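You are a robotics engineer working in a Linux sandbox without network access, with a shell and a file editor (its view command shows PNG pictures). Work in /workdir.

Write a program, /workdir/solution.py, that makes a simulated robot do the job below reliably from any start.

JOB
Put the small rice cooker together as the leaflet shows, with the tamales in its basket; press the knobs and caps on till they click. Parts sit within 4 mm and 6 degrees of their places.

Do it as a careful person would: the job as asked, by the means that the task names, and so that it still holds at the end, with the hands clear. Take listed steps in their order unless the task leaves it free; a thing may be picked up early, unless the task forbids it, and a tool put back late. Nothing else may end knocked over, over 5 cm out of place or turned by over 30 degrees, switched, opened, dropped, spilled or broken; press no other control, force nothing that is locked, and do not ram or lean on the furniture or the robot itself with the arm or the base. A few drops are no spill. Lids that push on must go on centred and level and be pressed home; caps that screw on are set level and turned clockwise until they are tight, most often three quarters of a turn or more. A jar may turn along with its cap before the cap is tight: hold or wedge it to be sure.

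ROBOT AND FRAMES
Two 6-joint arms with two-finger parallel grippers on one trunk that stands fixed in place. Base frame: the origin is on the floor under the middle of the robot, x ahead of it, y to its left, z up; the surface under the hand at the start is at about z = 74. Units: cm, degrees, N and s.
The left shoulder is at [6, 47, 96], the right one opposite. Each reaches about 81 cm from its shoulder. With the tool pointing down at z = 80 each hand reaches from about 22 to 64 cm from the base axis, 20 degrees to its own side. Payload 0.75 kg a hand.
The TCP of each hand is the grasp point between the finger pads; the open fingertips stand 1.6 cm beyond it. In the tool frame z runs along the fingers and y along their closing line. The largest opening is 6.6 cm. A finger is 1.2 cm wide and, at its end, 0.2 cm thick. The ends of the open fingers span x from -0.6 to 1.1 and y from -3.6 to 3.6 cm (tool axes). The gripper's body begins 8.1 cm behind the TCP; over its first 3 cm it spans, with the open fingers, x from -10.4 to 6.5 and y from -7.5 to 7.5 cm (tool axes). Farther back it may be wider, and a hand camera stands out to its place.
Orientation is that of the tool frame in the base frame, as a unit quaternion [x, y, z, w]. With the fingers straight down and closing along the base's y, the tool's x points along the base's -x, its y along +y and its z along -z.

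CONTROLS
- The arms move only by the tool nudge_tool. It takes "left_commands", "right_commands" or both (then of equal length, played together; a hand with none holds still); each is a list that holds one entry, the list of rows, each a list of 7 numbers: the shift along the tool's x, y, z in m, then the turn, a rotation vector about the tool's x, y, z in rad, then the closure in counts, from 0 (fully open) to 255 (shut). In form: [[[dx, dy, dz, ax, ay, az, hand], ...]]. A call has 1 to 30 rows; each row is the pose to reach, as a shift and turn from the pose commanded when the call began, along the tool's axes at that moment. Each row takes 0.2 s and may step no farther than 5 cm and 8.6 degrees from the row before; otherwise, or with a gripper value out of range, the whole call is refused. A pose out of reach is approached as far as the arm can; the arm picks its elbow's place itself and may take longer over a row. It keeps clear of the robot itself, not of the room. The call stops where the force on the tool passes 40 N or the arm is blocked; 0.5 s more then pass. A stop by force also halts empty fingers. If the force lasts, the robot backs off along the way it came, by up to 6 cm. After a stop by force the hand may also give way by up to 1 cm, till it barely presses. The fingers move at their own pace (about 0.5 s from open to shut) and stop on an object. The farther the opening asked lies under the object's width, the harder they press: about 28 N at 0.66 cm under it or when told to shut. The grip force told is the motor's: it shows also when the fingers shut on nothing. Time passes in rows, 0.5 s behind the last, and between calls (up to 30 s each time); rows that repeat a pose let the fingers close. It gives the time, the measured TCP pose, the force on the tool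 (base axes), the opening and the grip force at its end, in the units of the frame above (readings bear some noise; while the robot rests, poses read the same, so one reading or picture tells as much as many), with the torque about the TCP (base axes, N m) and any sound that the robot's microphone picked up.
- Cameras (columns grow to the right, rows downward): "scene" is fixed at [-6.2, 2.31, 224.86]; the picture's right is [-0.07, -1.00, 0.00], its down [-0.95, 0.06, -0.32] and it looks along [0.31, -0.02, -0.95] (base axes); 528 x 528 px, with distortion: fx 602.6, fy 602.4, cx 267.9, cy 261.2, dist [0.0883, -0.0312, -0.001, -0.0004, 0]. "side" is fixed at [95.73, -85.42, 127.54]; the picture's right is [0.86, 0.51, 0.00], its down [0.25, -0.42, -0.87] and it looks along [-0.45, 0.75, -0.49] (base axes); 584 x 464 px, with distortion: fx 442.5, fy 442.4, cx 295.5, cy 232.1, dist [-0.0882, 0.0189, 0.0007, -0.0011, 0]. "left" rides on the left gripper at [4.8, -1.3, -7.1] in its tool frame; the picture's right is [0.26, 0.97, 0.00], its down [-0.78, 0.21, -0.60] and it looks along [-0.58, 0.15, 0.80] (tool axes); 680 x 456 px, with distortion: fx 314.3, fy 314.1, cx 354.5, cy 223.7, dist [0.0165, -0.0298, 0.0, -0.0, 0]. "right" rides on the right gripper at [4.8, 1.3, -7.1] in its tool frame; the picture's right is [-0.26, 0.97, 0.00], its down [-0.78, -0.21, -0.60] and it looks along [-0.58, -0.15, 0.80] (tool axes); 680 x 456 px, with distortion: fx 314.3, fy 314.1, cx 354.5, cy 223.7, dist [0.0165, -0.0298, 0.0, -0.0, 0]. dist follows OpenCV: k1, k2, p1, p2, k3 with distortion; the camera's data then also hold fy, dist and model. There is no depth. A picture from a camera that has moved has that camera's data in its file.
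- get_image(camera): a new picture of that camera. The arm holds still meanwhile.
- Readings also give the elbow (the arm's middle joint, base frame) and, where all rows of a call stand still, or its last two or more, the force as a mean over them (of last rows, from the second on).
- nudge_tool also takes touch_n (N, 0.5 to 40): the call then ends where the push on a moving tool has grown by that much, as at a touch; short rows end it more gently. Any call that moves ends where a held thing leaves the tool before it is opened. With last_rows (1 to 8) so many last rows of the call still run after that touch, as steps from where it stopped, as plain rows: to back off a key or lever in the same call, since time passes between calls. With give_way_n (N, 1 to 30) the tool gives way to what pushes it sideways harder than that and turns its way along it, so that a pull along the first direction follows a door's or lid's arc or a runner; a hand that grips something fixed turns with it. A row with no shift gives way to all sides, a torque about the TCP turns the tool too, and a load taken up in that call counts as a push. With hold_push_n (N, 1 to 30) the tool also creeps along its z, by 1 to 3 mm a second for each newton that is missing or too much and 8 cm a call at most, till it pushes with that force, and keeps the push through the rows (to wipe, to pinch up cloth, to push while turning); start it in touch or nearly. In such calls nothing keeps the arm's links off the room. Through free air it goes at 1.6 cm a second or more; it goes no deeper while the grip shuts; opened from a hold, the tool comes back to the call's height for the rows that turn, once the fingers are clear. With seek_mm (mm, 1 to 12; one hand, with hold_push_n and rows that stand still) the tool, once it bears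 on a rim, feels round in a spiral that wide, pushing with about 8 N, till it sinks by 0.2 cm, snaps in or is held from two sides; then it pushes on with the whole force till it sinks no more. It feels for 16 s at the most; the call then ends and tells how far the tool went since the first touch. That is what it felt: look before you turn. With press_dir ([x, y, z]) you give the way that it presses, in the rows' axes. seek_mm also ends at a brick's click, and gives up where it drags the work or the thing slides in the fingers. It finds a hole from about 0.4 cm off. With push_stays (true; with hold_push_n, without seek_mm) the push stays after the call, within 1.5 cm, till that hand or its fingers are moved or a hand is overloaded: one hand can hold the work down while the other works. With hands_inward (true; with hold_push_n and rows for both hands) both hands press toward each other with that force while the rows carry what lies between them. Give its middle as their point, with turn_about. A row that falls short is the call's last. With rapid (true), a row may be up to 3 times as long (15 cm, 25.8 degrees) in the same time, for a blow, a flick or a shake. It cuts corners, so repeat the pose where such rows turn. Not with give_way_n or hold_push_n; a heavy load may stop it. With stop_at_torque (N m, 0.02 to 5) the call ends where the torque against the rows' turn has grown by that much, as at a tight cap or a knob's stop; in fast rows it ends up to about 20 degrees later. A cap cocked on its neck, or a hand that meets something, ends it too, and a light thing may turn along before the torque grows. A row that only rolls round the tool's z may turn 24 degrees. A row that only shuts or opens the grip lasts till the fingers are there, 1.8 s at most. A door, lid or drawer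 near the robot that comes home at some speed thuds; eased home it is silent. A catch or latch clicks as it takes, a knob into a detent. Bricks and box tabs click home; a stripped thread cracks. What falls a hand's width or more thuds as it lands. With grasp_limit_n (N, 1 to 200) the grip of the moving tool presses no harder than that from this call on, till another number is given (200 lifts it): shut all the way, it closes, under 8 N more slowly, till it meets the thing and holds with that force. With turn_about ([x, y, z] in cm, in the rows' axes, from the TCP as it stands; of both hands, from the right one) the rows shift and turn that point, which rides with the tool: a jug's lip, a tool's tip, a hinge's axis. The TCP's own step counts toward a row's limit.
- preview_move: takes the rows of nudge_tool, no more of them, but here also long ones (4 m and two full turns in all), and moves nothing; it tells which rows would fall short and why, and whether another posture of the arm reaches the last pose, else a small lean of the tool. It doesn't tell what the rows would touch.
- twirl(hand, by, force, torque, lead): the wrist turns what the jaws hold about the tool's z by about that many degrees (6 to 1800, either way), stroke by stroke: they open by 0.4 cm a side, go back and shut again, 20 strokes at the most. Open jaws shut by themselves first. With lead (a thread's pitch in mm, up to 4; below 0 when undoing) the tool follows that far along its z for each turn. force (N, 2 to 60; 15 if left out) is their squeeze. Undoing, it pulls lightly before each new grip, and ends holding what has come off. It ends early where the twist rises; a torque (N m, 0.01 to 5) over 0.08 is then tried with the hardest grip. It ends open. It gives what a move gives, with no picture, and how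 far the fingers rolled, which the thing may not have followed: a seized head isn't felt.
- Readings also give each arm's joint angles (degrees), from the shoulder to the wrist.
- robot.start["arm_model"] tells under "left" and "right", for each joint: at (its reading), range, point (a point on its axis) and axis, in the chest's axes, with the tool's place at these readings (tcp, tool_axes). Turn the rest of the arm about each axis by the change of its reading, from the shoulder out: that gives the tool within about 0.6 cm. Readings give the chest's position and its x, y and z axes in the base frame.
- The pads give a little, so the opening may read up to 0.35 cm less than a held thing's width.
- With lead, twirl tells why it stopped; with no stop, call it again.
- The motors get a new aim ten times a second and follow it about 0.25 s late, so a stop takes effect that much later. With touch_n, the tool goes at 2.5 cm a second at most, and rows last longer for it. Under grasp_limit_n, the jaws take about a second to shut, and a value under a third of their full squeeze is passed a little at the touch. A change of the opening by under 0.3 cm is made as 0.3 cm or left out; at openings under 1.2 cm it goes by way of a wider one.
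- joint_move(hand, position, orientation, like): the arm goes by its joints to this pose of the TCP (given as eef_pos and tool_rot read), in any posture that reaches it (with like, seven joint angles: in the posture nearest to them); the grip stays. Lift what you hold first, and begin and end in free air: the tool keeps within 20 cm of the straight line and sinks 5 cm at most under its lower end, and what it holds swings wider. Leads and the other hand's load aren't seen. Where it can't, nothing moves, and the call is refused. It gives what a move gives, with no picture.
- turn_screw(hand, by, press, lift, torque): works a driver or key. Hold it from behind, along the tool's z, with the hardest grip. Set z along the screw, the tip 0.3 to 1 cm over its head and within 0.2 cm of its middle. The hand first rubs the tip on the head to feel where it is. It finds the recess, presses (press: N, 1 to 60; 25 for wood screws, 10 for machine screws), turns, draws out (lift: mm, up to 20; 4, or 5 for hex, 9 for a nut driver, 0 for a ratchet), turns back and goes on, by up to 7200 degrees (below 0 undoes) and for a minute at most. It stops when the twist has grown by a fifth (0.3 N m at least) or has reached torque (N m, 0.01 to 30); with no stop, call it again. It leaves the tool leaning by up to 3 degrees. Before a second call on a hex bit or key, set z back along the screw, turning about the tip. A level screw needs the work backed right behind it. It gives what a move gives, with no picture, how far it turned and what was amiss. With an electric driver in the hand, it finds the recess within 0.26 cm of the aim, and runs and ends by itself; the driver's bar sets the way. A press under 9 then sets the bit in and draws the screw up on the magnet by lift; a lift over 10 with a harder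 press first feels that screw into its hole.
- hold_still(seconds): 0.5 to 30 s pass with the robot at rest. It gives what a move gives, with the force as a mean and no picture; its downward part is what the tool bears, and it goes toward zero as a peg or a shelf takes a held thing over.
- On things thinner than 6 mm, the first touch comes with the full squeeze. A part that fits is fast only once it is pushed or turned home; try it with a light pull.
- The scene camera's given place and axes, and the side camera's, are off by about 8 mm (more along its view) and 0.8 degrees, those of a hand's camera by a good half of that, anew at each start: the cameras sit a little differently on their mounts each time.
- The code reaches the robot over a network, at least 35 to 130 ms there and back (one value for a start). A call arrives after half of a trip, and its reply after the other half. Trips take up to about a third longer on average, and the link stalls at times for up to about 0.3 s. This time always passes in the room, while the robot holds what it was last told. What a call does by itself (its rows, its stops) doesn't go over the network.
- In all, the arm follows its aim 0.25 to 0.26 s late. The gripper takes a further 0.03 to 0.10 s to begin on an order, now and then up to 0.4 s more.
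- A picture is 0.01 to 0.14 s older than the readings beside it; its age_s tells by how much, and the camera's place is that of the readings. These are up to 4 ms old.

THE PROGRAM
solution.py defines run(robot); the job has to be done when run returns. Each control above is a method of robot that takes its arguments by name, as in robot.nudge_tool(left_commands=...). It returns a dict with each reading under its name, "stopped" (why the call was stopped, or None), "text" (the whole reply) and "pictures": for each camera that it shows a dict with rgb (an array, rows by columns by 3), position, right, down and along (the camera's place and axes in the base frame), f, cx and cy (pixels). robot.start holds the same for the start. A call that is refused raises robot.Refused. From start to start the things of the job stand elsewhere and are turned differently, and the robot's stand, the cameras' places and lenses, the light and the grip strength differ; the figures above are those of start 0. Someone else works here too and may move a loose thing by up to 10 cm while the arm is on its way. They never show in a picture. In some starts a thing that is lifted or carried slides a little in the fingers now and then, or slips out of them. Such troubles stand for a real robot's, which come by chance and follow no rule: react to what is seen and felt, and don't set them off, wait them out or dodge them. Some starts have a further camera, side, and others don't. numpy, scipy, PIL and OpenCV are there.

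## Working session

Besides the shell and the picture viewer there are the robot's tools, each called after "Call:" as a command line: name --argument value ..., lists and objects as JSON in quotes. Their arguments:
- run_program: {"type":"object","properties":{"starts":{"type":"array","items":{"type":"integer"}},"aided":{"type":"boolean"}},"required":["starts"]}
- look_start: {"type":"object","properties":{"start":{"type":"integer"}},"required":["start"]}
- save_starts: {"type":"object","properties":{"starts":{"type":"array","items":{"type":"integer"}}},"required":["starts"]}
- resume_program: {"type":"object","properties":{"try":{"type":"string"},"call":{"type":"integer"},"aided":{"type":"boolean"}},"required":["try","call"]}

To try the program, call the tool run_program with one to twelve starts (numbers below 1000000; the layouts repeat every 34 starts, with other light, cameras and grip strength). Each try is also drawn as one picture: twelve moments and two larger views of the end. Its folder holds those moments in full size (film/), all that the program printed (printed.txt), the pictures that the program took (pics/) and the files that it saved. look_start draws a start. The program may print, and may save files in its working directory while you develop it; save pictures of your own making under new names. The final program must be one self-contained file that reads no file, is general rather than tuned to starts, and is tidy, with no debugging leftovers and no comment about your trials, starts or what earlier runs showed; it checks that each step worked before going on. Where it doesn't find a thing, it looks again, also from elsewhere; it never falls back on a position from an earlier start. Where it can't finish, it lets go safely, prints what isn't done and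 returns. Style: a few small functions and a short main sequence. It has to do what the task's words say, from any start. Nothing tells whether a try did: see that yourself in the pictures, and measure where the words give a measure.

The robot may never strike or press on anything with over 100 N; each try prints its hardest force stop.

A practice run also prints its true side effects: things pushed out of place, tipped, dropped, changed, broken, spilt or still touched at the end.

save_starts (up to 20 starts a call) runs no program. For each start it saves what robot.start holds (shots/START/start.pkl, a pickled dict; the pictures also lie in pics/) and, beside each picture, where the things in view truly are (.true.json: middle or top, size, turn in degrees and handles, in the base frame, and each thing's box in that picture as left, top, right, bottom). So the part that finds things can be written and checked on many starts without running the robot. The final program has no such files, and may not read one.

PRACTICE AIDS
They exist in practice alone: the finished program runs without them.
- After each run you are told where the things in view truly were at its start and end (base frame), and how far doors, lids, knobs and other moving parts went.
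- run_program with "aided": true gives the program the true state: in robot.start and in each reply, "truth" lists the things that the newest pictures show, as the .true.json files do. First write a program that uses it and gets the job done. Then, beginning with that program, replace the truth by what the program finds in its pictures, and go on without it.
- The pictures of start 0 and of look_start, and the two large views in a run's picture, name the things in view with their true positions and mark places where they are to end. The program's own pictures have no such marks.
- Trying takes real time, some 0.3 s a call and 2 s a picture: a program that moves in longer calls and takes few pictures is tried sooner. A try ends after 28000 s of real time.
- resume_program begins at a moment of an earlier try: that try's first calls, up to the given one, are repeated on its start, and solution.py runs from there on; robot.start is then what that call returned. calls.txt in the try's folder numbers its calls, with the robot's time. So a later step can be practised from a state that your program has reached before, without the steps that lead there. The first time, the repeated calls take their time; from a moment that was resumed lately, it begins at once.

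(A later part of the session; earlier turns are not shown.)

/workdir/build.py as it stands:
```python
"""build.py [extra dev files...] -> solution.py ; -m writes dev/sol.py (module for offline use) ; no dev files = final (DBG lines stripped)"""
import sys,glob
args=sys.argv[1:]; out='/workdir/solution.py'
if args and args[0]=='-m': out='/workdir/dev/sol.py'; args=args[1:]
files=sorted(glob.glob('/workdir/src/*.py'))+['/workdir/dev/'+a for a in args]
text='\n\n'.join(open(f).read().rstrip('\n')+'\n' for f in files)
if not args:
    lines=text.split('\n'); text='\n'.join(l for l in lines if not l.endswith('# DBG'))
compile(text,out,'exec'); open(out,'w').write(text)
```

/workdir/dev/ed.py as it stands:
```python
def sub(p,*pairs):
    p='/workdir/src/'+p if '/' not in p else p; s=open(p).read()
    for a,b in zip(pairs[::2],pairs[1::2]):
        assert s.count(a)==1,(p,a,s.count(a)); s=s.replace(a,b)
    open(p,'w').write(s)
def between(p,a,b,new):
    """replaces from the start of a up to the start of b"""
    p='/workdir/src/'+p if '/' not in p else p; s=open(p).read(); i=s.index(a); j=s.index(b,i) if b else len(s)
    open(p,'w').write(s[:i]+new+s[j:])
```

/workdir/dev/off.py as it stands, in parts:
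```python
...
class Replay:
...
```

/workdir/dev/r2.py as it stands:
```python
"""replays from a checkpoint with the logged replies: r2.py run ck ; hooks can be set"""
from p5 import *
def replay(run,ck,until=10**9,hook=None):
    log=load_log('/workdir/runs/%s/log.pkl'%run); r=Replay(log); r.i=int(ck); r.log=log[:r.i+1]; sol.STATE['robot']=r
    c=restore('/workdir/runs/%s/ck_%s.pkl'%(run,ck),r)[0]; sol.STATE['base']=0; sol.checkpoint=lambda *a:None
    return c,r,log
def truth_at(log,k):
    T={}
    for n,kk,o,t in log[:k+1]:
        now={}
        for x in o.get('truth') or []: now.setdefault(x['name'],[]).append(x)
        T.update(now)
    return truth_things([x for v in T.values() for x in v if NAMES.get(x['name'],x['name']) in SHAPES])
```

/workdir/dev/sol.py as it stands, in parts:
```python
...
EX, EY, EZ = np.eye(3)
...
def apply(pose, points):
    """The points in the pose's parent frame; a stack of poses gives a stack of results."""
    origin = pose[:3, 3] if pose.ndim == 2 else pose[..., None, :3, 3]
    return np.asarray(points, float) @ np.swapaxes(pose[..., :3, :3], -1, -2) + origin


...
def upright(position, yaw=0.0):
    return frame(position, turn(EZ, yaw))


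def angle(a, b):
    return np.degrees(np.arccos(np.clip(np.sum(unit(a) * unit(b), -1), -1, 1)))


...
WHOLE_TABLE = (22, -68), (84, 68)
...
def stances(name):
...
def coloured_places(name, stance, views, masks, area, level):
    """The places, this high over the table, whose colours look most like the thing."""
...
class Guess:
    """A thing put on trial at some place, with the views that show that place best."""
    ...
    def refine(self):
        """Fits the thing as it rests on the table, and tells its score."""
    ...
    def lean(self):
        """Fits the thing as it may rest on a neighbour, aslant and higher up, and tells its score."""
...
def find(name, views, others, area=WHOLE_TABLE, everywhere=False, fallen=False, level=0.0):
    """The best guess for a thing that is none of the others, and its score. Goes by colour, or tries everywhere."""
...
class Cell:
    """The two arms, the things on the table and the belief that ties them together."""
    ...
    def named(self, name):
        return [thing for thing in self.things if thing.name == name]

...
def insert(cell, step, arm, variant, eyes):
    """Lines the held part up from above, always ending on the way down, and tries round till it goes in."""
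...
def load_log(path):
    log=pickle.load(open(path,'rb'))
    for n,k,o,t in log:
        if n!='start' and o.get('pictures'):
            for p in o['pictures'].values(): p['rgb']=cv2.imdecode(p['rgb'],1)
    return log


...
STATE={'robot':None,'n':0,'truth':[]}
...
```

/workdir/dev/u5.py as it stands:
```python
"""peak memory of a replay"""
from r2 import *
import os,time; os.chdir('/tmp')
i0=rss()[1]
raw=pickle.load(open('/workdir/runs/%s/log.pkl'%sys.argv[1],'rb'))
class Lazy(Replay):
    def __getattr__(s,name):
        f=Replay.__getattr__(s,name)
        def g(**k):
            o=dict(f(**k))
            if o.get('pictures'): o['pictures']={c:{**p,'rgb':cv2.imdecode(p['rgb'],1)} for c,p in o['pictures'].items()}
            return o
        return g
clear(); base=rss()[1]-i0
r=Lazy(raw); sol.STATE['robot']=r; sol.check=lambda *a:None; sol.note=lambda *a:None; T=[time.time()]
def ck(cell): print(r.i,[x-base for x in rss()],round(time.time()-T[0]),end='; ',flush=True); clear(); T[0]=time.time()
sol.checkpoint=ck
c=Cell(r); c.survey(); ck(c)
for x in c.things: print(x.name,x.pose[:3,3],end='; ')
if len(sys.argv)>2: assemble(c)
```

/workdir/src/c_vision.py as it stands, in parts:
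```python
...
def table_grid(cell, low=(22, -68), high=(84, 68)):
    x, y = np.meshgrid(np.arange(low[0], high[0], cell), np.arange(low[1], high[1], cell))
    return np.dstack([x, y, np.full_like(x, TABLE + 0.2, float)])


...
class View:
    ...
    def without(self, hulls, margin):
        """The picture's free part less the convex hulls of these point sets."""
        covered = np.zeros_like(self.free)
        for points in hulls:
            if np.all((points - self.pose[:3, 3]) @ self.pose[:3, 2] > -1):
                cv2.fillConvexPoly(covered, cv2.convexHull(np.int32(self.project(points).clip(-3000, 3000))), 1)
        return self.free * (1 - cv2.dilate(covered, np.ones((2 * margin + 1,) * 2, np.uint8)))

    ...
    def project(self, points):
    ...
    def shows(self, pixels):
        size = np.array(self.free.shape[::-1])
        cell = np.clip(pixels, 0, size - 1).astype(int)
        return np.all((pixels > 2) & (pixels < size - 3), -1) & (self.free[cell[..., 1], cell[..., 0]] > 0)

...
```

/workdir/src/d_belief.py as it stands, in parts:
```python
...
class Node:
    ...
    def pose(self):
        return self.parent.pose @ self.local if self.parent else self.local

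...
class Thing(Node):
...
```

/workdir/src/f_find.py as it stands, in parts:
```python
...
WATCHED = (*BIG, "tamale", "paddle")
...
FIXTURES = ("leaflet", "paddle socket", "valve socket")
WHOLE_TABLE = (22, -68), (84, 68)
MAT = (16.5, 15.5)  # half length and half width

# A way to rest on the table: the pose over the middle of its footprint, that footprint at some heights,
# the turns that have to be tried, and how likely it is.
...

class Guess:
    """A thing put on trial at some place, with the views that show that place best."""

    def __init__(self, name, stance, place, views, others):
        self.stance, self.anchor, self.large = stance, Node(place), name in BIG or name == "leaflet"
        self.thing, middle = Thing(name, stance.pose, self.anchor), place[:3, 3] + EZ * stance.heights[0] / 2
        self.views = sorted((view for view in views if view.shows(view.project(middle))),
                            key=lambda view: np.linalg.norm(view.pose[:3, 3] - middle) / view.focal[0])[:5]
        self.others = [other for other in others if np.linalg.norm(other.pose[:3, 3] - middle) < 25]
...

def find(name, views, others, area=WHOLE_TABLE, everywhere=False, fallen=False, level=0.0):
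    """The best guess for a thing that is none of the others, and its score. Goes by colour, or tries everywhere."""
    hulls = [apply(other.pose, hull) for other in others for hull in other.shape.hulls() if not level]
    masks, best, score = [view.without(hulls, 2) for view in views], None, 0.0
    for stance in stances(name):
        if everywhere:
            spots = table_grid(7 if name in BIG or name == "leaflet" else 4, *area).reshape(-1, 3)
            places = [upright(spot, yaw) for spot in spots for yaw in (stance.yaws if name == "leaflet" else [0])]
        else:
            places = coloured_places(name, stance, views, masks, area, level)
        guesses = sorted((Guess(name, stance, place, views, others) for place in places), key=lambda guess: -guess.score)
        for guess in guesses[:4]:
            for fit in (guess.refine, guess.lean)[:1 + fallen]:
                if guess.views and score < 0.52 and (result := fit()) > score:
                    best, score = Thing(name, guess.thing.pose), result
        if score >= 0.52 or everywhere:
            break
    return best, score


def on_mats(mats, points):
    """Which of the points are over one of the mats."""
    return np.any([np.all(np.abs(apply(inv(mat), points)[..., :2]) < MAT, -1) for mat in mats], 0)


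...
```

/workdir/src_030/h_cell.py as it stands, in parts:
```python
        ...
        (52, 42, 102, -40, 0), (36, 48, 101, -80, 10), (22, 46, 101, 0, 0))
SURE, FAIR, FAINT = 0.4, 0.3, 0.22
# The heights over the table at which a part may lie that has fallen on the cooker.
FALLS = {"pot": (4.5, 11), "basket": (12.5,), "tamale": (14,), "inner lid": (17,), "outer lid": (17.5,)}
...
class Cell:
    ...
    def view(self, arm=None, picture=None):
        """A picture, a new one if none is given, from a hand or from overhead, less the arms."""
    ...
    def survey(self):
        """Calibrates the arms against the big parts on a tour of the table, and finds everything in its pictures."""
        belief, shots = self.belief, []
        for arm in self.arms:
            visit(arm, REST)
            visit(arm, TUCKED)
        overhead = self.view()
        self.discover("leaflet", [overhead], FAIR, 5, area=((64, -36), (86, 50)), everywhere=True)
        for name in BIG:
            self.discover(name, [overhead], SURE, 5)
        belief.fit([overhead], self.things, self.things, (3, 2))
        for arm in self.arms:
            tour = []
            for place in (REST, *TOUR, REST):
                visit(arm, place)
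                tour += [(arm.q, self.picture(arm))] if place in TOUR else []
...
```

```bash
cd /workdir/dev; export OMP_NUM_THREADS=1; cat > w1.py <<'E'
"""survey replay that keeps the views: w1.py run"""
from r2 import *
import os; os.chdir('/tmp')
def survey(run):
    log=load_log('/workdir/runs/%s/log.pkl'%run); r=Replay(log); sol.STATE['robot']=r
    c=Cell(r); D=c.discover; got={}
    def disc(name,views,*a,**k): got['v']=views; return D(name,views,*a,**k)
    c.discover=disc; c.survey(); return c,got['v'],truth_at(log,r.i)
if __name__=='__main__':
    c,V,T=survey(sys.argv[1]); name=sys.argv[2]
    t=[x for x in T if x.name==name][0]; print(t.raw)
    others=[x for x in c.things if x.name!=name]
    off=c.named('body')[0].pose[:3,3]-[x for x in T if x.name=='body'][0].pose[:3,3]; print('off',off)
    p=np.array(t.raw['centre'])+off; tiles=[]
    for v in V:
        px=v.project(p)
        if v.shows(px):
            im=cv2.getRectSubPix(v.rgb,(80,80),tuple(map(float,px))); tiles.append(cv2.resize(im,None,fx=4,fy=4)[::-1,::-1,::-1]); print(np.linalg.norm(v.pose[:3,3]-p))
    cv2.imwrite('/workdir/v/w1.png',np.hstack(tiles))
    hulls=[apply(o.pose,h) for o in others for h in o.shape.hulls()]; masks=[v.without(hulls,2) for v in V]
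    for st in stances(name):
        for pl in coloured_places(name,st,V,masks,WHOLE_TABLE,0):
            g=Guess(name,st,pl,V,others); s0=g.score
            if g.views: s=g.refine(); pose=g.thing.pose.copy(); print(pl[:3,3],round(s0,1),round(s,2),pose[:3,3],angle(pose[:3,2],EZ).round(),'lean',round(g.lean(),2),g.thing.pose[:3,3],angle(g.thing.pose[:3,2],EZ).round())
E
python w1.py 030_start231 "timer knob"
```

```text
[5] find leaflet 0.83
[5] find body 0.7
[5] find basket 0.56
[5] find pot 0.64
[5] find outer lid 0.76
[5] find inner lid 0.58
[37] find drip cup 0.67
[37] find vent cap 0.74
[37] find button cap 0.74
[37] find float valve 0.51
[37] find paddle holder 0.69
[37] find lid knob 0.63
[37] find paddle 0.46
[37] find timer knob 0.27
[37] find tamale 0.56
[37] find paddle socket 0.66
[37] find valve socket 0.62
[37] find tamale 0.58
[37] find tamale 0.28
{'name': 'timer knob', 'centre': [35.2, -15.4, 75.2], 'size': [2.7, 2.7, 1.8], 'yaw': 146.0, 'tilt': 13, 'foot_top_z': [73.9, 76.5]}
off [ 0.23  0.32 -0.22]
128.44164794334972
55.67716651652583
75.5841988311163
34.86183089295386
39.39352478343316
49.76984345109306
[ 39.5 -14.1  74.2] -7.2 0.14 [ 38.5  -13.72  74.23] 7.0 lean 0.0 [ 39.66 -13.75  72.63] 11.0
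[37.05 34.9  74.2 ] 0.4 0.2 [37.11 33.83 74.1 ] 2.0 lean 0.0 [37.27 34.38 72.36] 7.0
[46.85 20.55 74.2 ] -7.4 0.1 [45.75 23.1  74.45] 2.0 lean 0.13 [45.86 22.86 75.78] 7.0
[40.9  30.35 74.2 ] -0.7 -0.21 [43.19 26.69 74.33] 3.0 lean -0.16 [43.24 26.58 74.36] 5.0
[47.2 23.7 74.2] -5.5 0.13 [45.85 20.16 74.27] 3.0 lean 0.0 [47.29 20.71 72.87] 21.0
[ 37.4  -41.75  74.2 ] -7.8 0.16 [ 37.64 -42.01  74.55] 7.0 lean 0.0 [ 38.23 -41.55  72.9 ] 25.0
[37.4  20.55 74.2 ] -2.2 0.22 [37.35 20.29 73.71] 3.0 lean 0.0 [37.29 20.34 73.59] 8.0
[ 39.15 -17.25  74.2 ] -11.6 0.12 [ 38.02 -16.1   74.5 ] 3.0 lean 0.5 [ 35.7  -15.08  73.98] 14.0
[ 37.05 -21.45  74.2 ] -6.8 0.11 [ 38.88 -23.78  74.21] 2.0 lean 0.0 [ 39.36 -24.62  73.02] 6.0
[46.15 30.   74.2 ] -4.8 0.16 [48.32 29.01 73.9 ] 5.0 lean 0.0 [48.58 29.95 73.21] 7.0
[ 39.15 -14.45  74.2 ] -5.4 0.12 [ 41.2  -13.95  75.48] 90.0 lean 0.0 [ 46.34 -13.63  74.49] 113.0
[46.85 22.65 74.2 ] -1.1 -0.14 [42.64 21.23 75.21] 94.0 lean -0.12 [42.48 21.18 75.65] 113.0
[37.75 34.55 74.2 ] 10.7 0.27 [37.52 34.97 75.33] 93.0 lean 0.24 [37.59 35.37 74.97] 93.0
[ 38.45 -17.95  74.2 ] -8.8 0.12 [ 37.97 -17.75  75.58] 85.0 lean 0.0 [ 36.33 -15.24  74.72] 80.0
[40.55 30.7  74.2 ] -3.9 0.11 [42.56 29.59 75.5 ] 85.0 lean 0.0 [42.61 31.42 72.9 ] 76.0
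[37.75 20.55 74.2 ] -5.6 -0.16 [41.91 22.94 75.73] 97.0 lean -0.11 [41.98 22.35 76.56] 99.0
[ 37.05 -40.    74.2 ] -4.4 0.18 [ 36.22 -40.77  75.22] 87.0 lean 0.02 [ 30.24 -42.42  76.87] 96.0
[ 37.4  -21.45  74.2 ] -2.7 -0.25 [ 40.41 -23.18  75.57] 90.0 lean 0.08 [ 41.04 -23.36  79.39] 108.0
[46.15 19.5  74.2 ] -4.6 -0.16 [42.54 21.23 75.27] 101.0 lean -0.12 [42.48 21.17 75.52] 107.0
[46.5 30.  74.2] -6.5 -0.16 [44.36 26.61 75.36] 95.0 lean -0.13 [44.36 26.58 75.42] 97.0
```

View /workdir/v/w1.png

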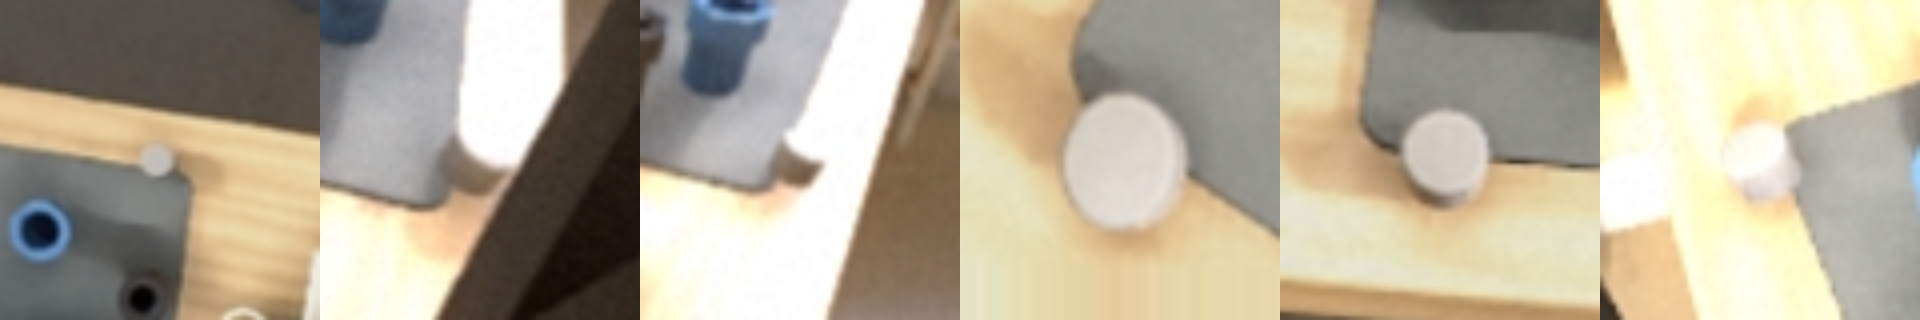

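```bash
cd /workdir/dev; export OMP_NUM_THREADS=1; cat > w2.py <<'E'
from w1 import *
import time
c,V,T=survey(sys.argv[1])
for name in sys.argv[2:]:
    others=[x for x in c.things if x.name!=name]
    t0=time.time(); t,s=find(name,V,others,everywhere=True); print(name,s,t.pose[:3,3],angle(t.pose[:3,2],EZ),time.time()-t0,[x.raw['centre'] for x in T if x.name==name])
    st=stances(name)[0]
    G=sorted((Guess(name,st,upright(p),V,others) for p in table_grid(4).reshape(-1,3)),key=lambda g:-g.score)
    for g in G[:8]: print(round(g.score,1),g.thing.pose[:3,3],round(g.refine(),2))
E
python w2.py 030_start231 "timer knob" "float valve" | tail -18; grep -h "find" ../runs/0{23,26,27,28,30}_*/printed.txt | awk '{s=$NF; if (s<0.42) print}' | sort | uniq -c | sort -k4 | head -70
```

```text
timer knob 0.6251684857518147 [ 35.65 -15.1   74.04] 12.511167832988937 6.3090362548828125 [[35.2, -15.4, 75.2]]
34.5 [ 74.42 -42.95  74.2 ] -0.25
28.3 [62.84 55.79 74.2 ] -0.25
26.5 [ 35.26 -15.37  74.2 ] 0.63
23.0 [43.26 26.74 74.2 ] -0.21
21.7 [63.9  56.21 74.2 ] -0.25
18.2 [64.74 37.9  74.2 ] -0.25
15.6 [ 41.79 -23.58  74.2 ] -0.25
15.0 [64.95 38.1  74.2 ] -0.25
float valve 0.5107710086854087 [67.2  45.24 74.11] 1.1527717461754325 8.027988910675049 [[67.2, 44.6, 75.7]]
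34.2 [67.05 45.26 74.2 ] 0.51
21.0 [64.53 37.9  74.2 ] 0.27
18.0 [ 48.1  -45.68  74.2 ] 0.21
15.4 [64.53 38.1  74.2 ] 0.26
13.4 [57.79 46.1  74.2 ] 0.15
13.2 [62.42 55.37 74.2 ] -0.23
13.1 [42.42 26.74 74.2 ] -0.23
12.8 [ 35.26 -14.95  74.2 ] 0.06
      1 [37] find float valve 0.25
      1 [37] find float valve 0.29
      1 [5] find inner lid 0.28
      1 [37] find inner lid 0.38
      1 [37] find tamale 0.22
      1 [37] find tamale 0.28
      1 [37] find timer knob 0.27
      1 [37] find valve socket 0.04
      1 [37] find valve socket 0.17
      1 [37] find valve socket 0.23
      2 [37] find valve socket 0.24
      2 [37] find valve socket 0.25
      1 [37] find valve socket 0.27
      1 [37] find valve socket 0.33
```

```bash
cd /workdir/dev; export OMP_NUM_THREADS=1; cat > /tmp/e3.py <<'E'
import sys; sys.path.insert(0,'/workdir/dev')
from ed import *
between('f_find.py','def find(name','def on_mats','''def find(name, views, others, area=WHOLE_TABLE, fallen=False, level=0.0):
    """The best guess for a thing that is none of the others, and its score. Goes by colour; failing that, by edges alone."""
    hulls = [apply(other.pose, hull) for other in others for hull in other.shape.hulls() if not level]
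    masks, best, score = [view.without(hulls, 2) for view in views], None, 0.0
    trials = [(stance, coloured_places(name, stance, views, masks, area, level), 0.52) for stance in stances(name)]
    if name == "leaflet":
        trials = [(trials[0][0], all_places(area, 7, trials[0][0].yaws), 0.52)]
    elif name not in (*WATCHED, *FIXTURES):
        trials.append((trials[0][0], all_places(area, 4, [0]), SURE))
    for stance, places, enough in trials:
        if score < enough:
            guesses = sorted((Guess(name, stance, place, views, others) for place in places), key=lambda guess: -guess.score)
            for guess in guesses[:max(4, len(guesses) // 40)]:
                for fit in (guess.refine, guess.lean)[:1 + fallen]:
                    if guess.views and score < 0.52 and (result := fit()) > score:
                        best, score = Thing(name, guess.thing.pose), result
    return best, score


''')
sub('f_find.py','class Guess:','''def all_places(area, cell, yaws):
    return (upright(spot, yaw) for spot in table_grid(cell, *area).reshape(-1, 3) for yaw in yaws)


class Guess:''',
'MAT = (16.5, 15.5)  # half length and half width\n','MAT = (16.5, 15.5)  # half length and half width\nSURE, FAIR, FAINT = 0.4, 0.3, 0.22  # shares of an outline that lie on edges\n')
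sub('h_cell.py','SURE, FAIR, FAINT = 0.4, 0.3, 0.22\n','',', everywhere=True)',')')
E
python /tmp/e3.py; cd ..; python build.py -m rec.py dbg.py; cd dev; python u5.py 030_start231; echo; python w1.py 030_start240 "inner lid" | head -40
```

```text
37 [261, 209] 40; leaflet [73.34 29.75 74.26]; body [55.33  3.27 73.78]; basket [ 59.91 -18.87  74.22]; pot [60.49 27.47 74.25]; outer lid [45.02 40.79 74.12]; inner lid [ 47.94 -45.79  74.27]; drip cup [ 41.89 -23.14  74.25]; vent cap [ 74.86 -42.84  73.83]; button cap [65.09 38.01 74.03]; float valve [67.2  45.24 74.11]; paddle holder [ 45.81 -14.4   74.25]; lid knob [63.41 56.35 73.79]; paddle [ 61.35 -43.45  74.69]; timer knob [ 35.65 -15.1   74.04]; tamale [36.56 25.46 74.21]; paddle socket [ 65.4  -39.08  74.29]; valve socket [58.27 46.03 74.19]; tamale [43.25 23.84 74.17]; tamale [35.02  9.59 73.76]; Traceback (most recent call last):
  File "/workdir/dev/w1.py", line 10, in <module>
    c,V,T=survey(sys.argv[1]); name=sys.argv[2]
          ~~~~~~^^^^^^^^^^^^^
  File "/workdir/dev/w1.py", line 5, in survey
    log=load_log('/workdir/runs/%s/log.pkl'%run); r=Replay(log); sol.STATE['robot']=r
  File "/workdir/dev/sol.py", line 2149, in load_log
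    log=pickle.load(open(path,'rb'))
                    ~~~~^^^^^^^^^^^
FileNotFoundError: [Errno 2] No such file or directory: '/workdir/runs/030_start240/log.pkl'
```

```bash
cd /workdir; python build.py; grep -nE "note\(|check\(|checkpoint|resumed|traceback|DBG" solution.py; wc solution.py; awk 'length>130' solution.py | wc -l
```

```text
  2105  13298 106693 solution.py
5
```

Call:
run_program --starts '[1000,1001,1002,1003,1004,1005,1006,1007,1008,1009,1010,1011]' --aided false

```text
start 1000: the program ran to its end; ended at 1121 s after 655 calls; force stops 0; side effects: none; picture: runs/031_start1000/film.png
truly, at the start (base frame, cm): small cooker body middle [47.4, -1.9, 79.7], turned -90.0 degrees; small inner pot middle [56.2, 26.9, 79.1], turned -173.0 degrees; steamer basket middle [62.3, -25.7, 76.9], turned -85.0 degrees; tamale middle [31.4, 14.6, 75.5], turned -42.0 degrees; tamale middle [38.2, 18.5, 75.5], turned -90.0 degrees; tamale middle [43.3, 18.5, 75.5], turned -90.0 degrees; inner lid middle [38.3, -44.1, 77.0], turned 101.0 degrees; outer lid middle [36.8, 41.5, 76.3], turned 93.0 degrees; float valve middle [67.2, 37.2, 75.3], turned -96.0 degrees; drip cup middle [39.3, -25.0, 76.8], turned -85.0 degrees; paddle holder middle [52.8, -41.3, 77.4], turned -166.0 degrees; rice paddle middle [49.2, -57.0, 74.9], turned -15.0 degrees; lid knob middle [59.8, 53.1, 75.1], turned -143.0 degrees; vent cap middle [67.8, -43.8, 74.8], turned 50.0 degrees; timer knob middle [31.0, -1.7, 74.9], turned 128.0 degrees; button cap middle [54.9, 44.1, 75.2], turned -165.0 degrees
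truly, at the end (base frame, cm): small cooker body middle [48.5, -5.4, 79.7], turned -96.0 degrees; small inner pot middle [51.2, -5.7, 82.7], turned -179.0 degrees; steamer basket middle [51.2, -5.7, 89.1], turned -96.0 degrees; tamale middle [51.1, -5.6, 89.0], turned -97.0 degrees; tamale middle [55.4, -6.2, 89.0], turned -95.0 degrees; tamale middle [46.9, -5.4, 89.0], turned 84.0 degrees; inner lid middle [51.1, -5.7, 93.5], turned 45.0 degrees; outer lid middle [51.1, -5.7, 93.1], turned -95.0 degrees; float valve middle [51.7, -0.2, 93.6], turned -104.0 degrees; drip cup middle [43.7, 4.2, 81.6], turned 168.0 degrees; paddle holder middle [42.0, -14.3, 80.9], turned 100.0 degrees; rice paddle middle [42.0, -14.4, 86.9], turned 130.0 degrees; lid knob middle [51.1, -5.7, 96.2], turned 122.0 degrees; vent cap middle [50.7, -11.2, 94.4], turned 27.0 degrees; timer knob middle [38.6, -2.0, 78.9], turned 32.0 degrees; button cap middle [38.1, -7.2, 78.8], turned -120.0 degrees
The rice cooker is put together.

start 1001: the program ran to its end; ended at 817 s after 520 calls; force stops 0; side effects: none; picture: runs/031_start1001/film.png
truly, at the start (base frame, cm): small cooker body middle [44.9, -4.2, 79.7], turned -89.0 degrees; small inner pot middle [54.1, 19.5, 79.1], turned -91.0 degrees; steamer basket middle [53.2, -28.7, 76.9], turned -87.0 degrees; tamale middle [31.8, 16.3, 75.5], turned -91.0 degrees; tamale middle [28.5, -2.2, 75.1], turned -98.0 degrees; tamale middle [38.3, 14.7, 75.5], turned 109.0 degrees; inner lid middle [38.3, -43.1, 77.0], turned -87.0 degrees; outer lid middle [38.9, 33.1, 76.4], turned -91.0 degrees; float valve middle [62.4, 53.8, 75.3], turned 71.0 degrees; drip cup middle [32.2, -30.4, 76.8], turned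 -87.0 degrees; paddle holder middle [38.6, -25.7, 77.4], turned -87.0 degrees; rice paddle middle [66.6, -58.1, 74.9], turned 38.0 degrees; lid knob middle [52.2, 42.8, 75.4], turned 56.0 degrees; vent cap middle [54.3, -40.4, 75.2], turned -50.0 degrees; timer knob middle [29.0, -10.8, 74.9], turned -15.0 degrees; button cap middle [57.6, 32.7, 75.2], turned -93.0 degrees
truly, at the end (base frame, cm): small cooker body middle [44.9, -4.2, 79.7], turned -89.0 degrees; small inner pot middle [47.5, -4.2, 82.7], turned -52.0 degrees; steamer basket middle [47.6, -4.2, 89.1], turned 91.0 degrees; tamale middle [43.3, -4.3, 89.0], turned -89.0 degrees; tamale middle [51.7, -4.2, 89.0], turned -90.0 degrees; tamale middle [47.6, -4.2, 89.0], turned 92.0 degrees; inner lid middle [47.5, -4.2, 93.5], turned -103.0 degrees; outer lid middle [47.5, -4.2, 93.1], turned -87.0 degrees; float valve middle [47.2, 1.3, 93.6], turned -8.0 degrees; drip cup middle [38.9, 4.9, 81.6], turned -56.0 degrees; paddle holder middle [39.6, -13.8, 80.9], turned 180.0 degrees; rice paddle middle [39.6, -13.7, 86.9], turned 136.0 degrees; lid knob middle [47.5, -4.2, 96.2], turned -35.0 degrees; vent cap middle [47.7, -9.7, 94.4], turned -136.0 degrees; timer knob middle [34.7, -2.0, 78.9], turned -33.0 degrees; button cap middle [34.8, -7.2, 78.8], turned -81.0 degrees
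The rice cooker is put together.

start 1002: the program ran to its end; ended at 970 s after 596 calls; force stops 0; side effects: none; picture: runs/031_start1002/film.png
truly, at the start (base frame, cm): small cooker body middle [53.9, 2.5, 79.7], turned -84.0 degrees; small inner pot middle [58.4, 26.5, 79.1], turned -91.0 degrees; steamer basket middle [67.5, -29.8, 76.9], turned 60.0 degrees; tamale middle [36.3, 22.6, 75.5], turned -86.0 degrees; tamale middle [41.2, 23.2, 75.5], turned -91.0 degrees; tamale middle [46.3, 23.1, 75.5], turned -91.0 degrees; inner lid middle [41.0, -37.1, 77.0], turned -164.0 degrees; outer lid middle [38.6, 44.6, 76.3], turned 6.0 degrees; float valve middle [65.9, 52.0, 75.3], turned -88.0 degrees; drip cup middle [34.5, 6.4, 76.4], turned -122.0 degrees; paddle holder middle [36.3, -6.8, 77.0], turned 68.0 degrees; rice paddle middle [74.5, -47.1, 82.5], turned 164.0 degrees; lid knob middle [58.8, 48.8, 75.5], turned 103.0 degrees; vent cap middle [66.1, -53.4, 74.8], turned -37.0 degrees; timer knob middle [33.5, -13.0, 74.9], turned -154.0 degrees; button cap middle [66.6, 38.9, 75.2], turned -166.0 degrees
truly, at the end (base frame, cm): small cooker body middle [51.2, 5.1, 79.7], turned -52.0 degrees; small inner pot middle [53.4, 6.7, 82.7], turned -145.0 degrees; steamer basket middle [53.5, 6.8, 89.1], turned 128.0 degrees; tamale middle [53.4, 6.8, 89.0], turned -51.0 degrees; tamale middle [56.8, 9.4, 89.0], turned -50.0 degrees; inner lid middle [53.5, 6.9, 93.5], turned -45.0 degrees; outer lid middle [53.4, 6.9, 93.1], turned -49.0 degrees; float valve middle [49.8, 11.1, 93.6], turned -138.0 degrees; drip cup middle [41.0, 8.8, 81.6], turned -174.0 degrees; paddle holder middle [52.5, -5.9, 80.9], turned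 16.0 degrees; rice paddle middle [52.4, -5.9, 86.9], turned 176.0 degrees; lid knob middle [53.5, 6.9, 96.2], turned -35.0 degrees; vent cap middle [57.1, 2.8, 94.4], turned 62.0 degrees; timer knob middle [41.6, 0.7, 78.9], turned 154.0 degrees; button cap middle [44.8, -3.4, 78.8], turned -139.0 degrees; pot mat middle [50.5, 33.6, 74.7], turned -91.0 degrees
The rice cooker is put together.

start 1003: the program ran to its end; ended at 1014 s after 606 calls; force stops 0; side effects: none; picture: runs/031_start1003/film.png
truly, at the start (base frame, cm): small cooker body middle [50.4, 9.3, 79.7], turned 91.0 degrees; small inner pot middle [57.3, 31.5, 79.1], turned -89.0 degrees; steamer basket middle [55.2, -16.2, 76.9], turned -90.0 degrees; tamale middle [35.1, 27.7, 75.5], turned -89.0 degrees; tamale middle [40.2, 27.7, 75.5], turned -89.0 degrees; tamale middle [45.3, 27.8, 75.5], turned -89.0 degrees; inner lid middle [36.1, -36.5, 77.0], turned 179.0 degrees; outer lid middle [41.7, 44.7, 76.4], turned -89.0 degrees; drip cup middle [29.9, -16.6, 76.6], turned 128.0 degrees; paddle holder middle [31.6, 17.3, 77.0], turned 131.0 degrees; rice paddle middle [70.3, -38.3, 82.5], turned 146.0 degrees; lid knob middle [60.8, 55.1, 75.4], turned 133.0 degrees; vent cap middle [52.3, -47.5, 74.8], turned -27.0 degrees; timer knob middle [32.2, 9.9, 74.9], turned -119.0 degrees; button cap middle [54.9, 44.3, 75.2], turned -89.0 degrees; pot mat middle [49.2, 38.4, 74.7], turned -89.0 degrees
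truly, at the end (base frame, cm): small cooker body middle [49.0, 7.4, 79.7], turned -122.0 degrees; small inner pot middle [51.1, 6.0, 82.7], turned 149.0 degrees; steamer basket middle [51.0, 6.0, 89.1], turned -123.0 degrees; tamale middle [51.0, 5.7, 89.0], turned -123.0 degrees; tamale middle [47.5, 8.1, 89.0], turned -123.0 degrees; tamale middle [54.7, 3.6, 89.0], turned 57.0 degrees; inner lid middle [51.1, 5.9, 93.5], turned -63.0 degrees; outer lid middle [51.1, 5.9, 93.1], turned -122.0 degrees; float valve middle [53.9, 10.6, 93.6], turned 97.0 degrees; drip cup middle [49.1, 18.2, 81.6], turned 96.0 degrees; paddle holder middle [39.1, 2.5, 80.9], turned 49.0 degrees; rice paddle middle [39.0, 2.6, 86.9], turned 105.0 degrees; lid knob middle [51.1, 5.9, 96.2], turned 11.0 degrees; vent cap middle [48.2, 1.2, 94.4], turned -77.0 degrees; timer knob middle [41.7, 14.9, 78.9], turned 118.0 degrees; button cap middle [38.9, 10.5, 78.8], turned -122.0 degrees
The rice cooker is put together.

start 1004: the program ran to its end; ended at 930 s after 588 calls; force stops 0; side effects: none; picture: runs/031_start1004/film.png
truly, at the start (base frame, cm): small cooker body middle [47.4, 8.1, 79.7], turned -90.0 degrees; small inner pot middle [55.4, 32.0, 79.1], turned -90.0 degrees; steamer basket middle [56.9, -18.5, 76.9], turned -172.0 degrees; tamale middle [30.2, 22.2, 75.4], turned -122.0 degrees; tamale middle [32.2, 31.1, 75.5], turned 164.0 degrees; tamale middle [43.2, 30.2, 75.5], turned -91.0 degrees; inner lid middle [37.6, -29.7, 77.0], turned -90.0 degrees; outer lid middle [40.0, 45.4, 76.4], turned -90.0 degrees; float valve middle [66.4, 47.8, 75.3], turned -164.0 degrees; drip cup middle [33.7, -11.7, 76.8], turned 60.0 degrees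; paddle holder middle [41.2, -8.8, 77.4], turned 77.0 degrees; rice paddle middle [71.9, -40.3, 82.5], turned 51.0 degrees; lid knob middle [59.6, 55.6, 75.4], turned 128.0 degrees; vent cap middle [76.3, -33.1, 74.8], turned 117.0 degrees; timer knob middle [31.3, 14.0, 74.9], turned -160.0 degrees; button cap middle [28.0, 42.0, 74.8], turned 1.0 degrees
truly, at the end (base frame, cm): small cooker body middle [47.3, 8.1, 79.7], turned -90.0 degrees; small inner pot middle [50.0, 7.8, 82.7], turned 178.0 degrees; steamer basket middle [50.1, 8.0, 89.1], turned -90.0 degrees; tamale middle [50.1, 8.0, 89.0], turned 91.0 degrees; tamale middle [45.9, 8.0, 89.0], turned 91.0 degrees; tamale middle [54.1, 7.9, 89.0], turned -89.0 degrees; inner lid middle [50.0, 8.0, 93.5], turned 10.0 degrees; outer lid middle [50.0, 8.1, 93.1], turned -90.0 degrees; float valve middle [50.0, 13.6, 93.6], turned 159.0 degrees; drip cup middle [41.7, 17.3, 81.6], turned 40.0 degrees; paddle holder middle [41.6, -1.4, 80.9], turned -13.0 degrees; rice paddle middle [41.6, -1.5, 86.9], turned 138.0 degrees; lid knob middle [50.0, 8.0, 96.2], turned 38.0 degrees; vent cap middle [50.1, 2.6, 94.4], turned 147.0 degrees; timer knob middle [37.2, 10.6, 78.9], turned 111.0 degrees; button cap middle [37.1, 5.4, 78.8], turned 122.0 degrees
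The rice cooker is put together.

start 1005: the program ran to its end; ended at 917 s after 561 calls; force stops 0; side effects: none; picture: runs/031_start1005/film.png
truly, at the start (base frame, cm): small cooker body middle [47.7, -0.7, 79.7], turned -88.0 degrees; small inner pot middle [54.8, 23.6, 79.1], turned -87.0 degrees; steamer basket middle [62.7, -24.8, 76.9], turned 169.0 degrees; tamale middle [29.7, 19.2, 75.4], turned 95.0 degrees; tamale middle [37.8, 19.3, 75.5], turned -87.0 degrees; tamale middle [42.9, 19.5, 75.5], turned -87.0 degrees; inner lid middle [39.2, -42.4, 77.0], turned 86.0 degrees; outer lid middle [38.8, 36.2, 76.4], turned -87.0 degrees; float valve middle [60.1, 44.9, 75.7], turned -56.0 degrees; drip cup middle [34.3, -23.4, 76.8], turned 2.0 degrees; paddle holder middle [30.5, -3.6, 77.0], turned -12.0 degrees; rice paddle middle [55.5, -44.1, 82.9], turned 41.0 degrees; lid knob middle [51.8, 35.6, 75.5], turned 152.0 degrees; vent cap middle [53.7, -53.8, 74.8], turned -57.0 degrees; timer knob middle [31.0, -12.4, 74.9], turned 30.0 degrees; button cap middle [65.1, 41.9, 74.8], turned -160.0 degrees
truly, at the end (base frame, cm): small cooker body middle [47.7, -0.7, 79.7], turned -88.0 degrees; small inner pot middle [50.4, -0.7, 82.7], turned -176.0 degrees; steamer basket middle [50.4, -0.7, 89.1], turned -88.0 degrees; tamale middle [54.7, -0.5, 89.0], turned 93.0 degrees; tamale middle [50.5, -0.7, 89.0], turned -88.0 degrees; tamale middle [46.1, -1.0, 89.0], turned -87.0 degrees; inner lid middle [50.4, -0.8, 93.5], turned -172.0 degrees; outer lid middle [50.3, -0.8, 93.1], turned -87.0 degrees; float valve middle [50.1, 4.7, 93.6], turned -145.0 degrees; drip cup middle [41.5, 8.0, 81.6], turned -116.0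 degrees; paddle holder middle [42.3, -10.4, 80.9], turned -98.0 degrees; rice paddle middle [42.3, -10.4, 86.9], turned -40.0 degrees; lid knob middle [50.4, -0.8, 96.2], turned 64.0 degrees; vent cap middle [50.6, -6.3, 94.4], turned -134.0 degrees; timer knob middle [37.4, 1.3, 78.9], turned -56.0 degrees; button cap middle [37.6, -3.9, 78.8], turned 121.0 degrees
The rice cooker is put together.

start 1006: the program ran to its end; ended at 928 s after 618 calls; force stops 0; side effects: none; picture: runs/031_start1006/film.png
truly, at the start (base frame, cm): small cooker body middle [46.4, -1.5, 79.7], turned -94.0 degrees; small inner pot middle [55.4, 22.0, 79.1], turned -90.0 degrees; steamer basket middle [61.3, -29.9, 76.9], turned 180.0 degrees; tamale middle [31.6, 16.5, 75.5], turned 132.0 degrees; tamale middle [38.2, 18.5, 75.5], turned -90.0 degrees; tamale middle [43.3, 18.5, 75.5], turned -90.0 degrees; inner lid middle [41.7, -48.8, 77.0], turned -98.0 degrees; outer lid middle [36.3, 43.3, 76.3], turned 30.0 degrees; float valve middle [37.3, 24.8, 75.7], turned -18.0 degrees; drip cup middle [32.7, -24.5, 76.8], turned -54.0 degrees; paddle holder middle [40.4, -28.2, 77.4], turned 6.0 degrees; rice paddle middle [66.2, -54.0, 82.5], turned 139.0 degrees; lid knob middle [60.9, 49.6, 75.1], turned -44.0 degrees; vent cap middle [56.1, -43.8, 75.2], turned 92.0 degrees; timer knob middle [28.0, -35.1, 74.9], turned 109.0 degrees; button cap middle [63.8, 10.1, 74.8], turned 106.0 degrees
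truly, at the end (base frame, cm): small cooker body middle [46.4, -1.5, 79.7], turned -94.0 degrees; small inner pot middle [48.9, -1.8, 82.7], turned 177.0 degrees; steamer basket middle [48.8, -1.8, 89.1], turned -93.0 degrees; tamale middle [48.9, -1.9, 89.0], turned 88.0 degrees; tamale middle [53.2, -1.9, 89.0], turned -93.0 degrees; tamale middle [44.6, -1.4, 89.0], turned -94.0 degrees; inner lid middle [48.8, -1.9, 93.5], turned -131.0 degrees; outer lid middle [48.9, -1.8, 93.1], turned -95.0 degrees; float valve middle [49.3, 3.6, 93.6], turned -114.0 degrees; drip cup middle [41.4, 8.1, 81.6], turned 10.0 degrees; paddle holder middle [40.0, -10.6, 80.9], turned -89.0 degrees; rice paddle middle [40.0, -10.5, 86.9], turned -46.0 degrees; lid knob middle [48.8, -1.9, 96.2], turned -157.0 degrees; vent cap middle [48.4, -7.3, 94.4], turned 90.0 degrees; timer knob middle [36.4, 1.6, 78.9], turned 14.0 degrees; button cap middle [36.1, -3.6, 78.8], turned 131.0 degrees
The rice cooker is put together.

start 1007: the program ran to its end; ended at 1009 s after 670 calls; force stops 0; side effects: none; picture: runs/031_start1007/film.png
truly, at the start (base frame, cm): small cooker body middle [47.0, -0.8, 79.7], turned -91.0 degrees; small inner pot middle [55.9, 22.2, 79.1], turned -91.0 degrees; steamer basket middle [56.0, -28.0, 76.9], turned -91.0 degrees; tamale middle [33.5, 19.3, 75.5], turned -91.0 degrees; tamale middle [38.6, 19.2, 75.5], turned -91.0 degrees; tamale middle [43.7, 19.0, 75.5], turned -91.0 degrees; inner lid middle [40.2, -41.3, 77.0], turned -91.0 degrees; outer lid middle [37.6, 45.4, 76.3], turned -141.0 degrees; float valve middle [54.5, 48.0, 75.3], turned -13.0 degrees; drip cup middle [30.9, -26.5, 76.7], turned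 127.0 degrees; paddle holder middle [53.1, -43.0, 77.4], turned 112.0 degrees; rice paddle middle [41.6, -27.8, 82.9], turned 29.0 degrees; lid knob middle [56.9, 54.3, 75.1], turned -75.0 degrees; vent cap middle [64.8, -49.8, 75.1], turned 83.0 degrees; timer knob middle [30.1, 1.9, 74.9], turned -162.0 degrees; button cap middle [41.1, 28.0, 75.2], turned -10.0 degrees
truly, at the end (base frame, cm): small cooker body middle [47.0, -0.8, 79.7], turned -91.0 degrees; small inner pot middle [49.7, -0.9, 82.7], turned -74.0 degrees; steamer basket middle [49.8, -0.9, 89.1], turned -90.0 degrees; tamale middle [49.8, -1.0, 89.0], turned -90.0 degrees; tamale middle [45.6, -0.8, 89.0], turned -90.0 degrees; tamale middle [53.7, -0.6, 89.0], turned -90.0 degrees; inner lid middle [49.7, -0.9, 93.5], turned -126.0 degrees; outer lid middle [49.8, -0.9, 93.1], turned -93.0 degrees; float valve middle [50.0, 4.6, 93.6], turned -87.0 degrees; drip cup middle [41.4, 8.4, 81.6], turned -134.0 degrees; paddle holder middle [41.2, -10.3, 80.9], turned 29.0 degrees; rice paddle middle [41.3, -10.4, 86.9], turned -43.0 degrees; lid knob middle [49.7, -0.9, 96.2], turned -177.0 degrees; vent cap middle [49.5, -6.3, 94.4], turned 119.0 degrees; timer knob middle [36.8, 1.8, 78.9], turned 109.0 degrees; button cap middle [36.7, -3.4, 78.8], turned -101.0 degrees
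The rice cooker is put together.

start 1008: the program ran to its end; ended at 839 s after 291 calls; force stops 0; side effects: none; picture: runs/031_start1008/film.png
truly, at the start (base frame, cm): small cooker body middle [53.6, -0.9, 79.7], turned -85.0 degrees; small inner pot middle [59.5, 23.8, 79.1], turned -87.0 degrees; steamer basket middle [67.6, -26.7, 76.9], turned -74.0 degrees; tamale middle [35.2, 9.6, 75.1], turned 88.0 degrees; tamale middle [42.5, 19.5, 75.5], turned -87.0 degrees; tamale middle [47.6, 19.7, 75.5], turned -87.0 degrees; inner lid middle [42.7, -49.0, 77.0], turned -139.0 degrees; outer lid middle [43.5, 36.4, 76.4], turned -87.0 degrees; float valve middle [55.8, 45.7, 75.7], turned -59.0 degrees; drip cup middle [34.7, -20.3, 76.6], turned -141.0 degrees; paddle holder middle [42.1, -18.9, 77.4], turned 74.0 degrees; rice paddle middle [53.3, -23.9, 82.9], turned -75.0 degrees; lid knob middle [64.2, 50.5, 75.1], turned -101.0 degrees; vent cap middle [58.8, -51.2, 74.8], turned 160.0 degrees; timer knob middle [36.4, -11.9, 74.9], turned -58.0 degrees; button cap middle [59.1, 41.1, 75.2], turned 56.0 degrees
truly, at the end (base frame, cm): small cooker body middle [47.9, -3.1, 79.7], turned -130.0 degrees; small inner pot middle [49.9, -5.0, 82.7], turned -166.0 degrees; steamer basket middle [49.9, -5.0, 89.1], turned -129.0 degrees; tamale middle [53.2, -7.6, 89.0], turned 49.0 degrees; tamale middle [42.8, 19.5, 75.5], turned -88.0 degrees; tamale middle [47.9, 19.7, 75.5], turned -88.0 degrees; inner lid middle [42.7, -49.0, 77.0], turned -139.0 degrees; outer lid middle [44.0, 36.4, 76.4], turned -88.0 degrees; float valve middle [56.5, 45.5, 75.7], turned -59.0 degrees; drip cup middle [34.7, -20.3, 76.6],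 turned -141.0 degrees; paddle holder middle [42.1, -18.9, 77.4], turned 75.0 degrees; rice paddle middle [53.3, -23.9, 82.9], turned -75.0 degrees; lid knob middle [64.2, 50.5, 75.1], turned -101.0 degrees; vent cap middle [58.8, -51.2, 74.8], turned 160.0 degrees; timer knob middle [41.7, 5.3, 78.9], turned -59.0 degrees; button cap middle [38.3, 1.4, 78.8], turned -58.0 degrees
Giving up: the tamale could not be put in its place
Not done, or not well in place: tamale, tamale, inner lid, outer lid, float valve, vent cap, lid knob, paddle holder, drip cup, paddle.

start 1009: the program ran to its end; ended at 861 s after 549 calls; force stops 0; side effects: none; picture: runs/031_start1009/film.png
truly, at the start (base frame, cm): small cooker body middle [47.5, -1.4, 79.7], turned -88.0 degrees; small inner pot middle [54.9, 22.5, 79.1], turned -89.0 degrees; steamer basket middle [72.0, -27.4, 76.7], turned 1.0 degrees; tamale middle [28.8, 6.4, 75.1], turned -86.0 degrees; tamale middle [37.8, 18.6, 75.5], turned -89.0 degrees; tamale middle [42.9, 18.7, 75.5], turned -89.0 degrees; inner lid middle [41.0, -40.0, 77.0], turned -95.0 degrees; outer lid middle [39.2, 35.6, 76.4], turned -89.0 degrees; float valve middle [60.9, 52.2, 75.3], turned -149.0 degrees; drip cup middle [44.6, -18.3, 76.8], turned 12.0 degrees; paddle holder middle [54.4, -45.2, 77.4], turned -59.0 degrees; rice paddle middle [57.1, -35.9, 82.9], turned -179.0 degrees; lid knob middle [60.8, 36.3, 75.5], turned -120.0 degrees; vent cap middle [63.8, -49.8, 75.2], turned 25.0 degrees; timer knob middle [28.1, -28.4, 74.9], turned -71.0 degrees; button cap middle [54.9, 42.0, 75.2], turned -46.0 degrees
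truly, at the end (base frame, cm): small cooker body middle [47.5, -1.4, 79.7], turned -88.0 degrees; small inner pot middle [50.2, -1.4, 82.7], turned 179.0 degrees; steamer basket middle [50.0, -1.4, 89.1], turned 91.0 degrees; tamale middle [54.3, -1.4, 89.0], turned -90.0 degrees; tamale middle [50.1, -1.5, 89.0], turned -89.0 degrees; tamale middle [45.9, -1.5, 89.0], turned -89.0 degrees; inner lid middle [50.1, -1.5, 93.5], turned -131.0 degrees; outer lid middle [50.1, -1.5, 93.1], turned -90.0 degrees; float valve middle [50.0, 3.9, 93.6], turned 158.0 degrees; drip cup middle [41.5, 7.4, 81.6], turned -97.0 degrees; paddle holder middle [42.1, -11.0, 80.9], turned -149.0 degrees; rice paddle middle [42.0, -11.0, 86.9], turned -40.0 degrees; lid knob middle [50.1, -1.5, 96.2], turned 151.0 degrees; vent cap middle [50.1, -7.0, 94.4], turned 79.0 degrees; timer knob middle [37.2, 0.7, 78.9], turned -160.0 degrees; button cap middle [37.4, -4.5, 78.8], turned -125.0 degrees
The rice cooker is put together.

start 1010: the program ran to its end; ended at 836 s after 540 calls; force stops 0; side effects: none; picture: runs/031_start1010/film.png
truly, at the start (base frame, cm): small cooker body middle [53.0, 4.9, 79.7], turned -89.0 degrees; small inner pot middle [60.4, 27.0, 79.1], turned -90.0 degrees; steamer basket middle [71.8, -19.9, 76.9], turned -111.0 degrees; tamale middle [35.4, 17.9, 75.4], turned 61.0 degrees; tamale middle [43.2, 23.5, 75.5], turned -90.0 degrees; tamale middle [48.3, 23.5, 75.5], turned -90.0 degrees; inner lid middle [52.7, -45.3, 76.9], turned -95.0 degrees; outer lid middle [45.0, 40.4, 76.4], turned -90.0 degrees; float valve middle [64.9, 52.1, 75.3], turned -100.0 degrees; drip cup middle [35.4, -7.4, 76.4], turned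 94.0 degrees; paddle holder middle [34.8, 5.4, 77.0], turned 64.0 degrees; rice paddle middle [45.9, -16.9, 82.9], turned 143.0 degrees; lid knob middle [61.0, 46.7, 75.5], turned 93.0 degrees; vent cap middle [44.3, -31.9, 75.2], turned -142.0 degrees; timer knob middle [55.5, -14.7, 75.3], turned 86.0 degrees; button cap middle [45.9, 56.3, 74.8], turned 46.0 degrees
truly, at the end (base frame, cm): small cooker body middle [53.0, 4.9, 79.7], turned -89.0 degrees; small inner pot middle [55.6, 5.0, 82.7], turned -178.0 degrees; steamer basket middle [55.5, 4.9, 89.1], turned -89.0 degrees; tamale middle [59.9, 5.1, 89.0], turned 91.0 degrees; tamale middle [51.3, 4.8, 89.0], turned -89.0 degrees; tamale middle [55.6, 5.0, 89.0], turned -89.0 degrees; inner lid middle [55.4, 4.8, 93.5], turned -123.0 degrees; outer lid middle [55.4, 4.8, 93.1], turned -88.0 degrees; float valve middle [55.2, 10.3, 93.6], turned 172.0 degrees; drip cup middle [47.1, 13.8, 81.6], turned 55.0 degrees; paddle holder middle [47.3, -4.7, 80.9], turned -29.0 degrees; rice paddle middle [47.3, -4.7, 86.9], turned 139.0 degrees; lid knob middle [55.4, 4.8, 96.2], turned 3.0 degrees; vent cap middle [55.6, -0.7, 94.4], turned 170.0 degrees; timer knob middle [42.7, 7.1, 78.9], turned 17.0 degrees; button cap middle [42.8, 1.9, 78.8], turned -43.0 degrees
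The rice cooker is put together.

start 1011: the program ran to its end; ended at 836 s after 514 calls; force stops 0; side effects: none; picture: runs/031_start1011/film.png
truly, at the start (base frame, cm): small cooker body middle [47.8, -3.0, 79.7], turned -90.0 degrees; small inner pot middle [54.7, 23.4, 79.1], turned -91.0 degrees; steamer basket middle [55.4, -28.2, 76.9], turned -87.0 degrees; tamale middle [54.1, 35.4, 75.5], turned -12.0 degrees; tamale middle [37.4, 20.1, 75.5], turned -91.0 degrees; tamale middle [42.5, 20.0, 75.5], turned -91.0 degrees; inner lid middle [36.8, -45.8, 77.0], turned 8.0 degrees; outer lid middle [39.4, 37.0, 76.4], turned -91.0 degrees; float valve middle [55.4, 39.0, 75.2], turned -111.0 degrees; drip cup middle [32.8, -25.8, 76.8], turned -63.0 degrees; paddle holder middle [40.1, -28.9, 77.4], turned -73.0 degrees; rice paddle middle [69.1, -13.3, 82.5], turned 17.0 degrees; lid knob middle [59.4, 41.9, 75.5], turned -91.0 degrees; vent cap middle [63.8, -51.1, 75.1], turned -44.0 degrees; timer knob middle [30.8, -10.4, 74.9], turned 125.0 degrees; button cap middle [68.0, 48.3, 74.8], turned 174.0 degrees
truly, at the end (base frame, cm): small cooker body middle [47.8, -3.0, 79.7], turned -90.0 degrees; small inner pot middle [50.4, -3.1, 82.7], turned -178.0 degrees; steamer basket middle [50.5, -3.2, 89.1], turned -90.0 degrees; tamale middle [54.7, -3.2, 89.0], turned -91.0 degrees; tamale middle [50.6, -3.2, 89.0], turned -90.0 degrees; tamale middle [46.3, -3.1, 89.0], turned -90.0 degrees; inner lid middle [50.4, -3.3, 93.5], turned 89.0 degrees; outer lid middle [50.4, -3.3, 93.1], turned -91.0 degrees; float valve middle [50.5, 2.2, 93.6], turned -119.0 degrees; drip cup middle [41.9, 6.1, 81.6], turned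 -22.0 degrees; paddle holder middle [42.0, -12.5, 80.9], turned 60.0 degrees; rice paddle middle [41.9, -12.5, 86.9], turned -42.0 degrees; lid knob middle [50.4, -3.3, 96.2], turned -180.0 degrees; vent cap middle [50.3, -8.8, 94.4], turned -53.0 degrees; timer knob middle [37.6, -0.6, 78.9], turned 36.0 degrees; button cap middle [37.6, -5.8, 78.8], turned 126.0 degrees
The rice cooker is put together.
```

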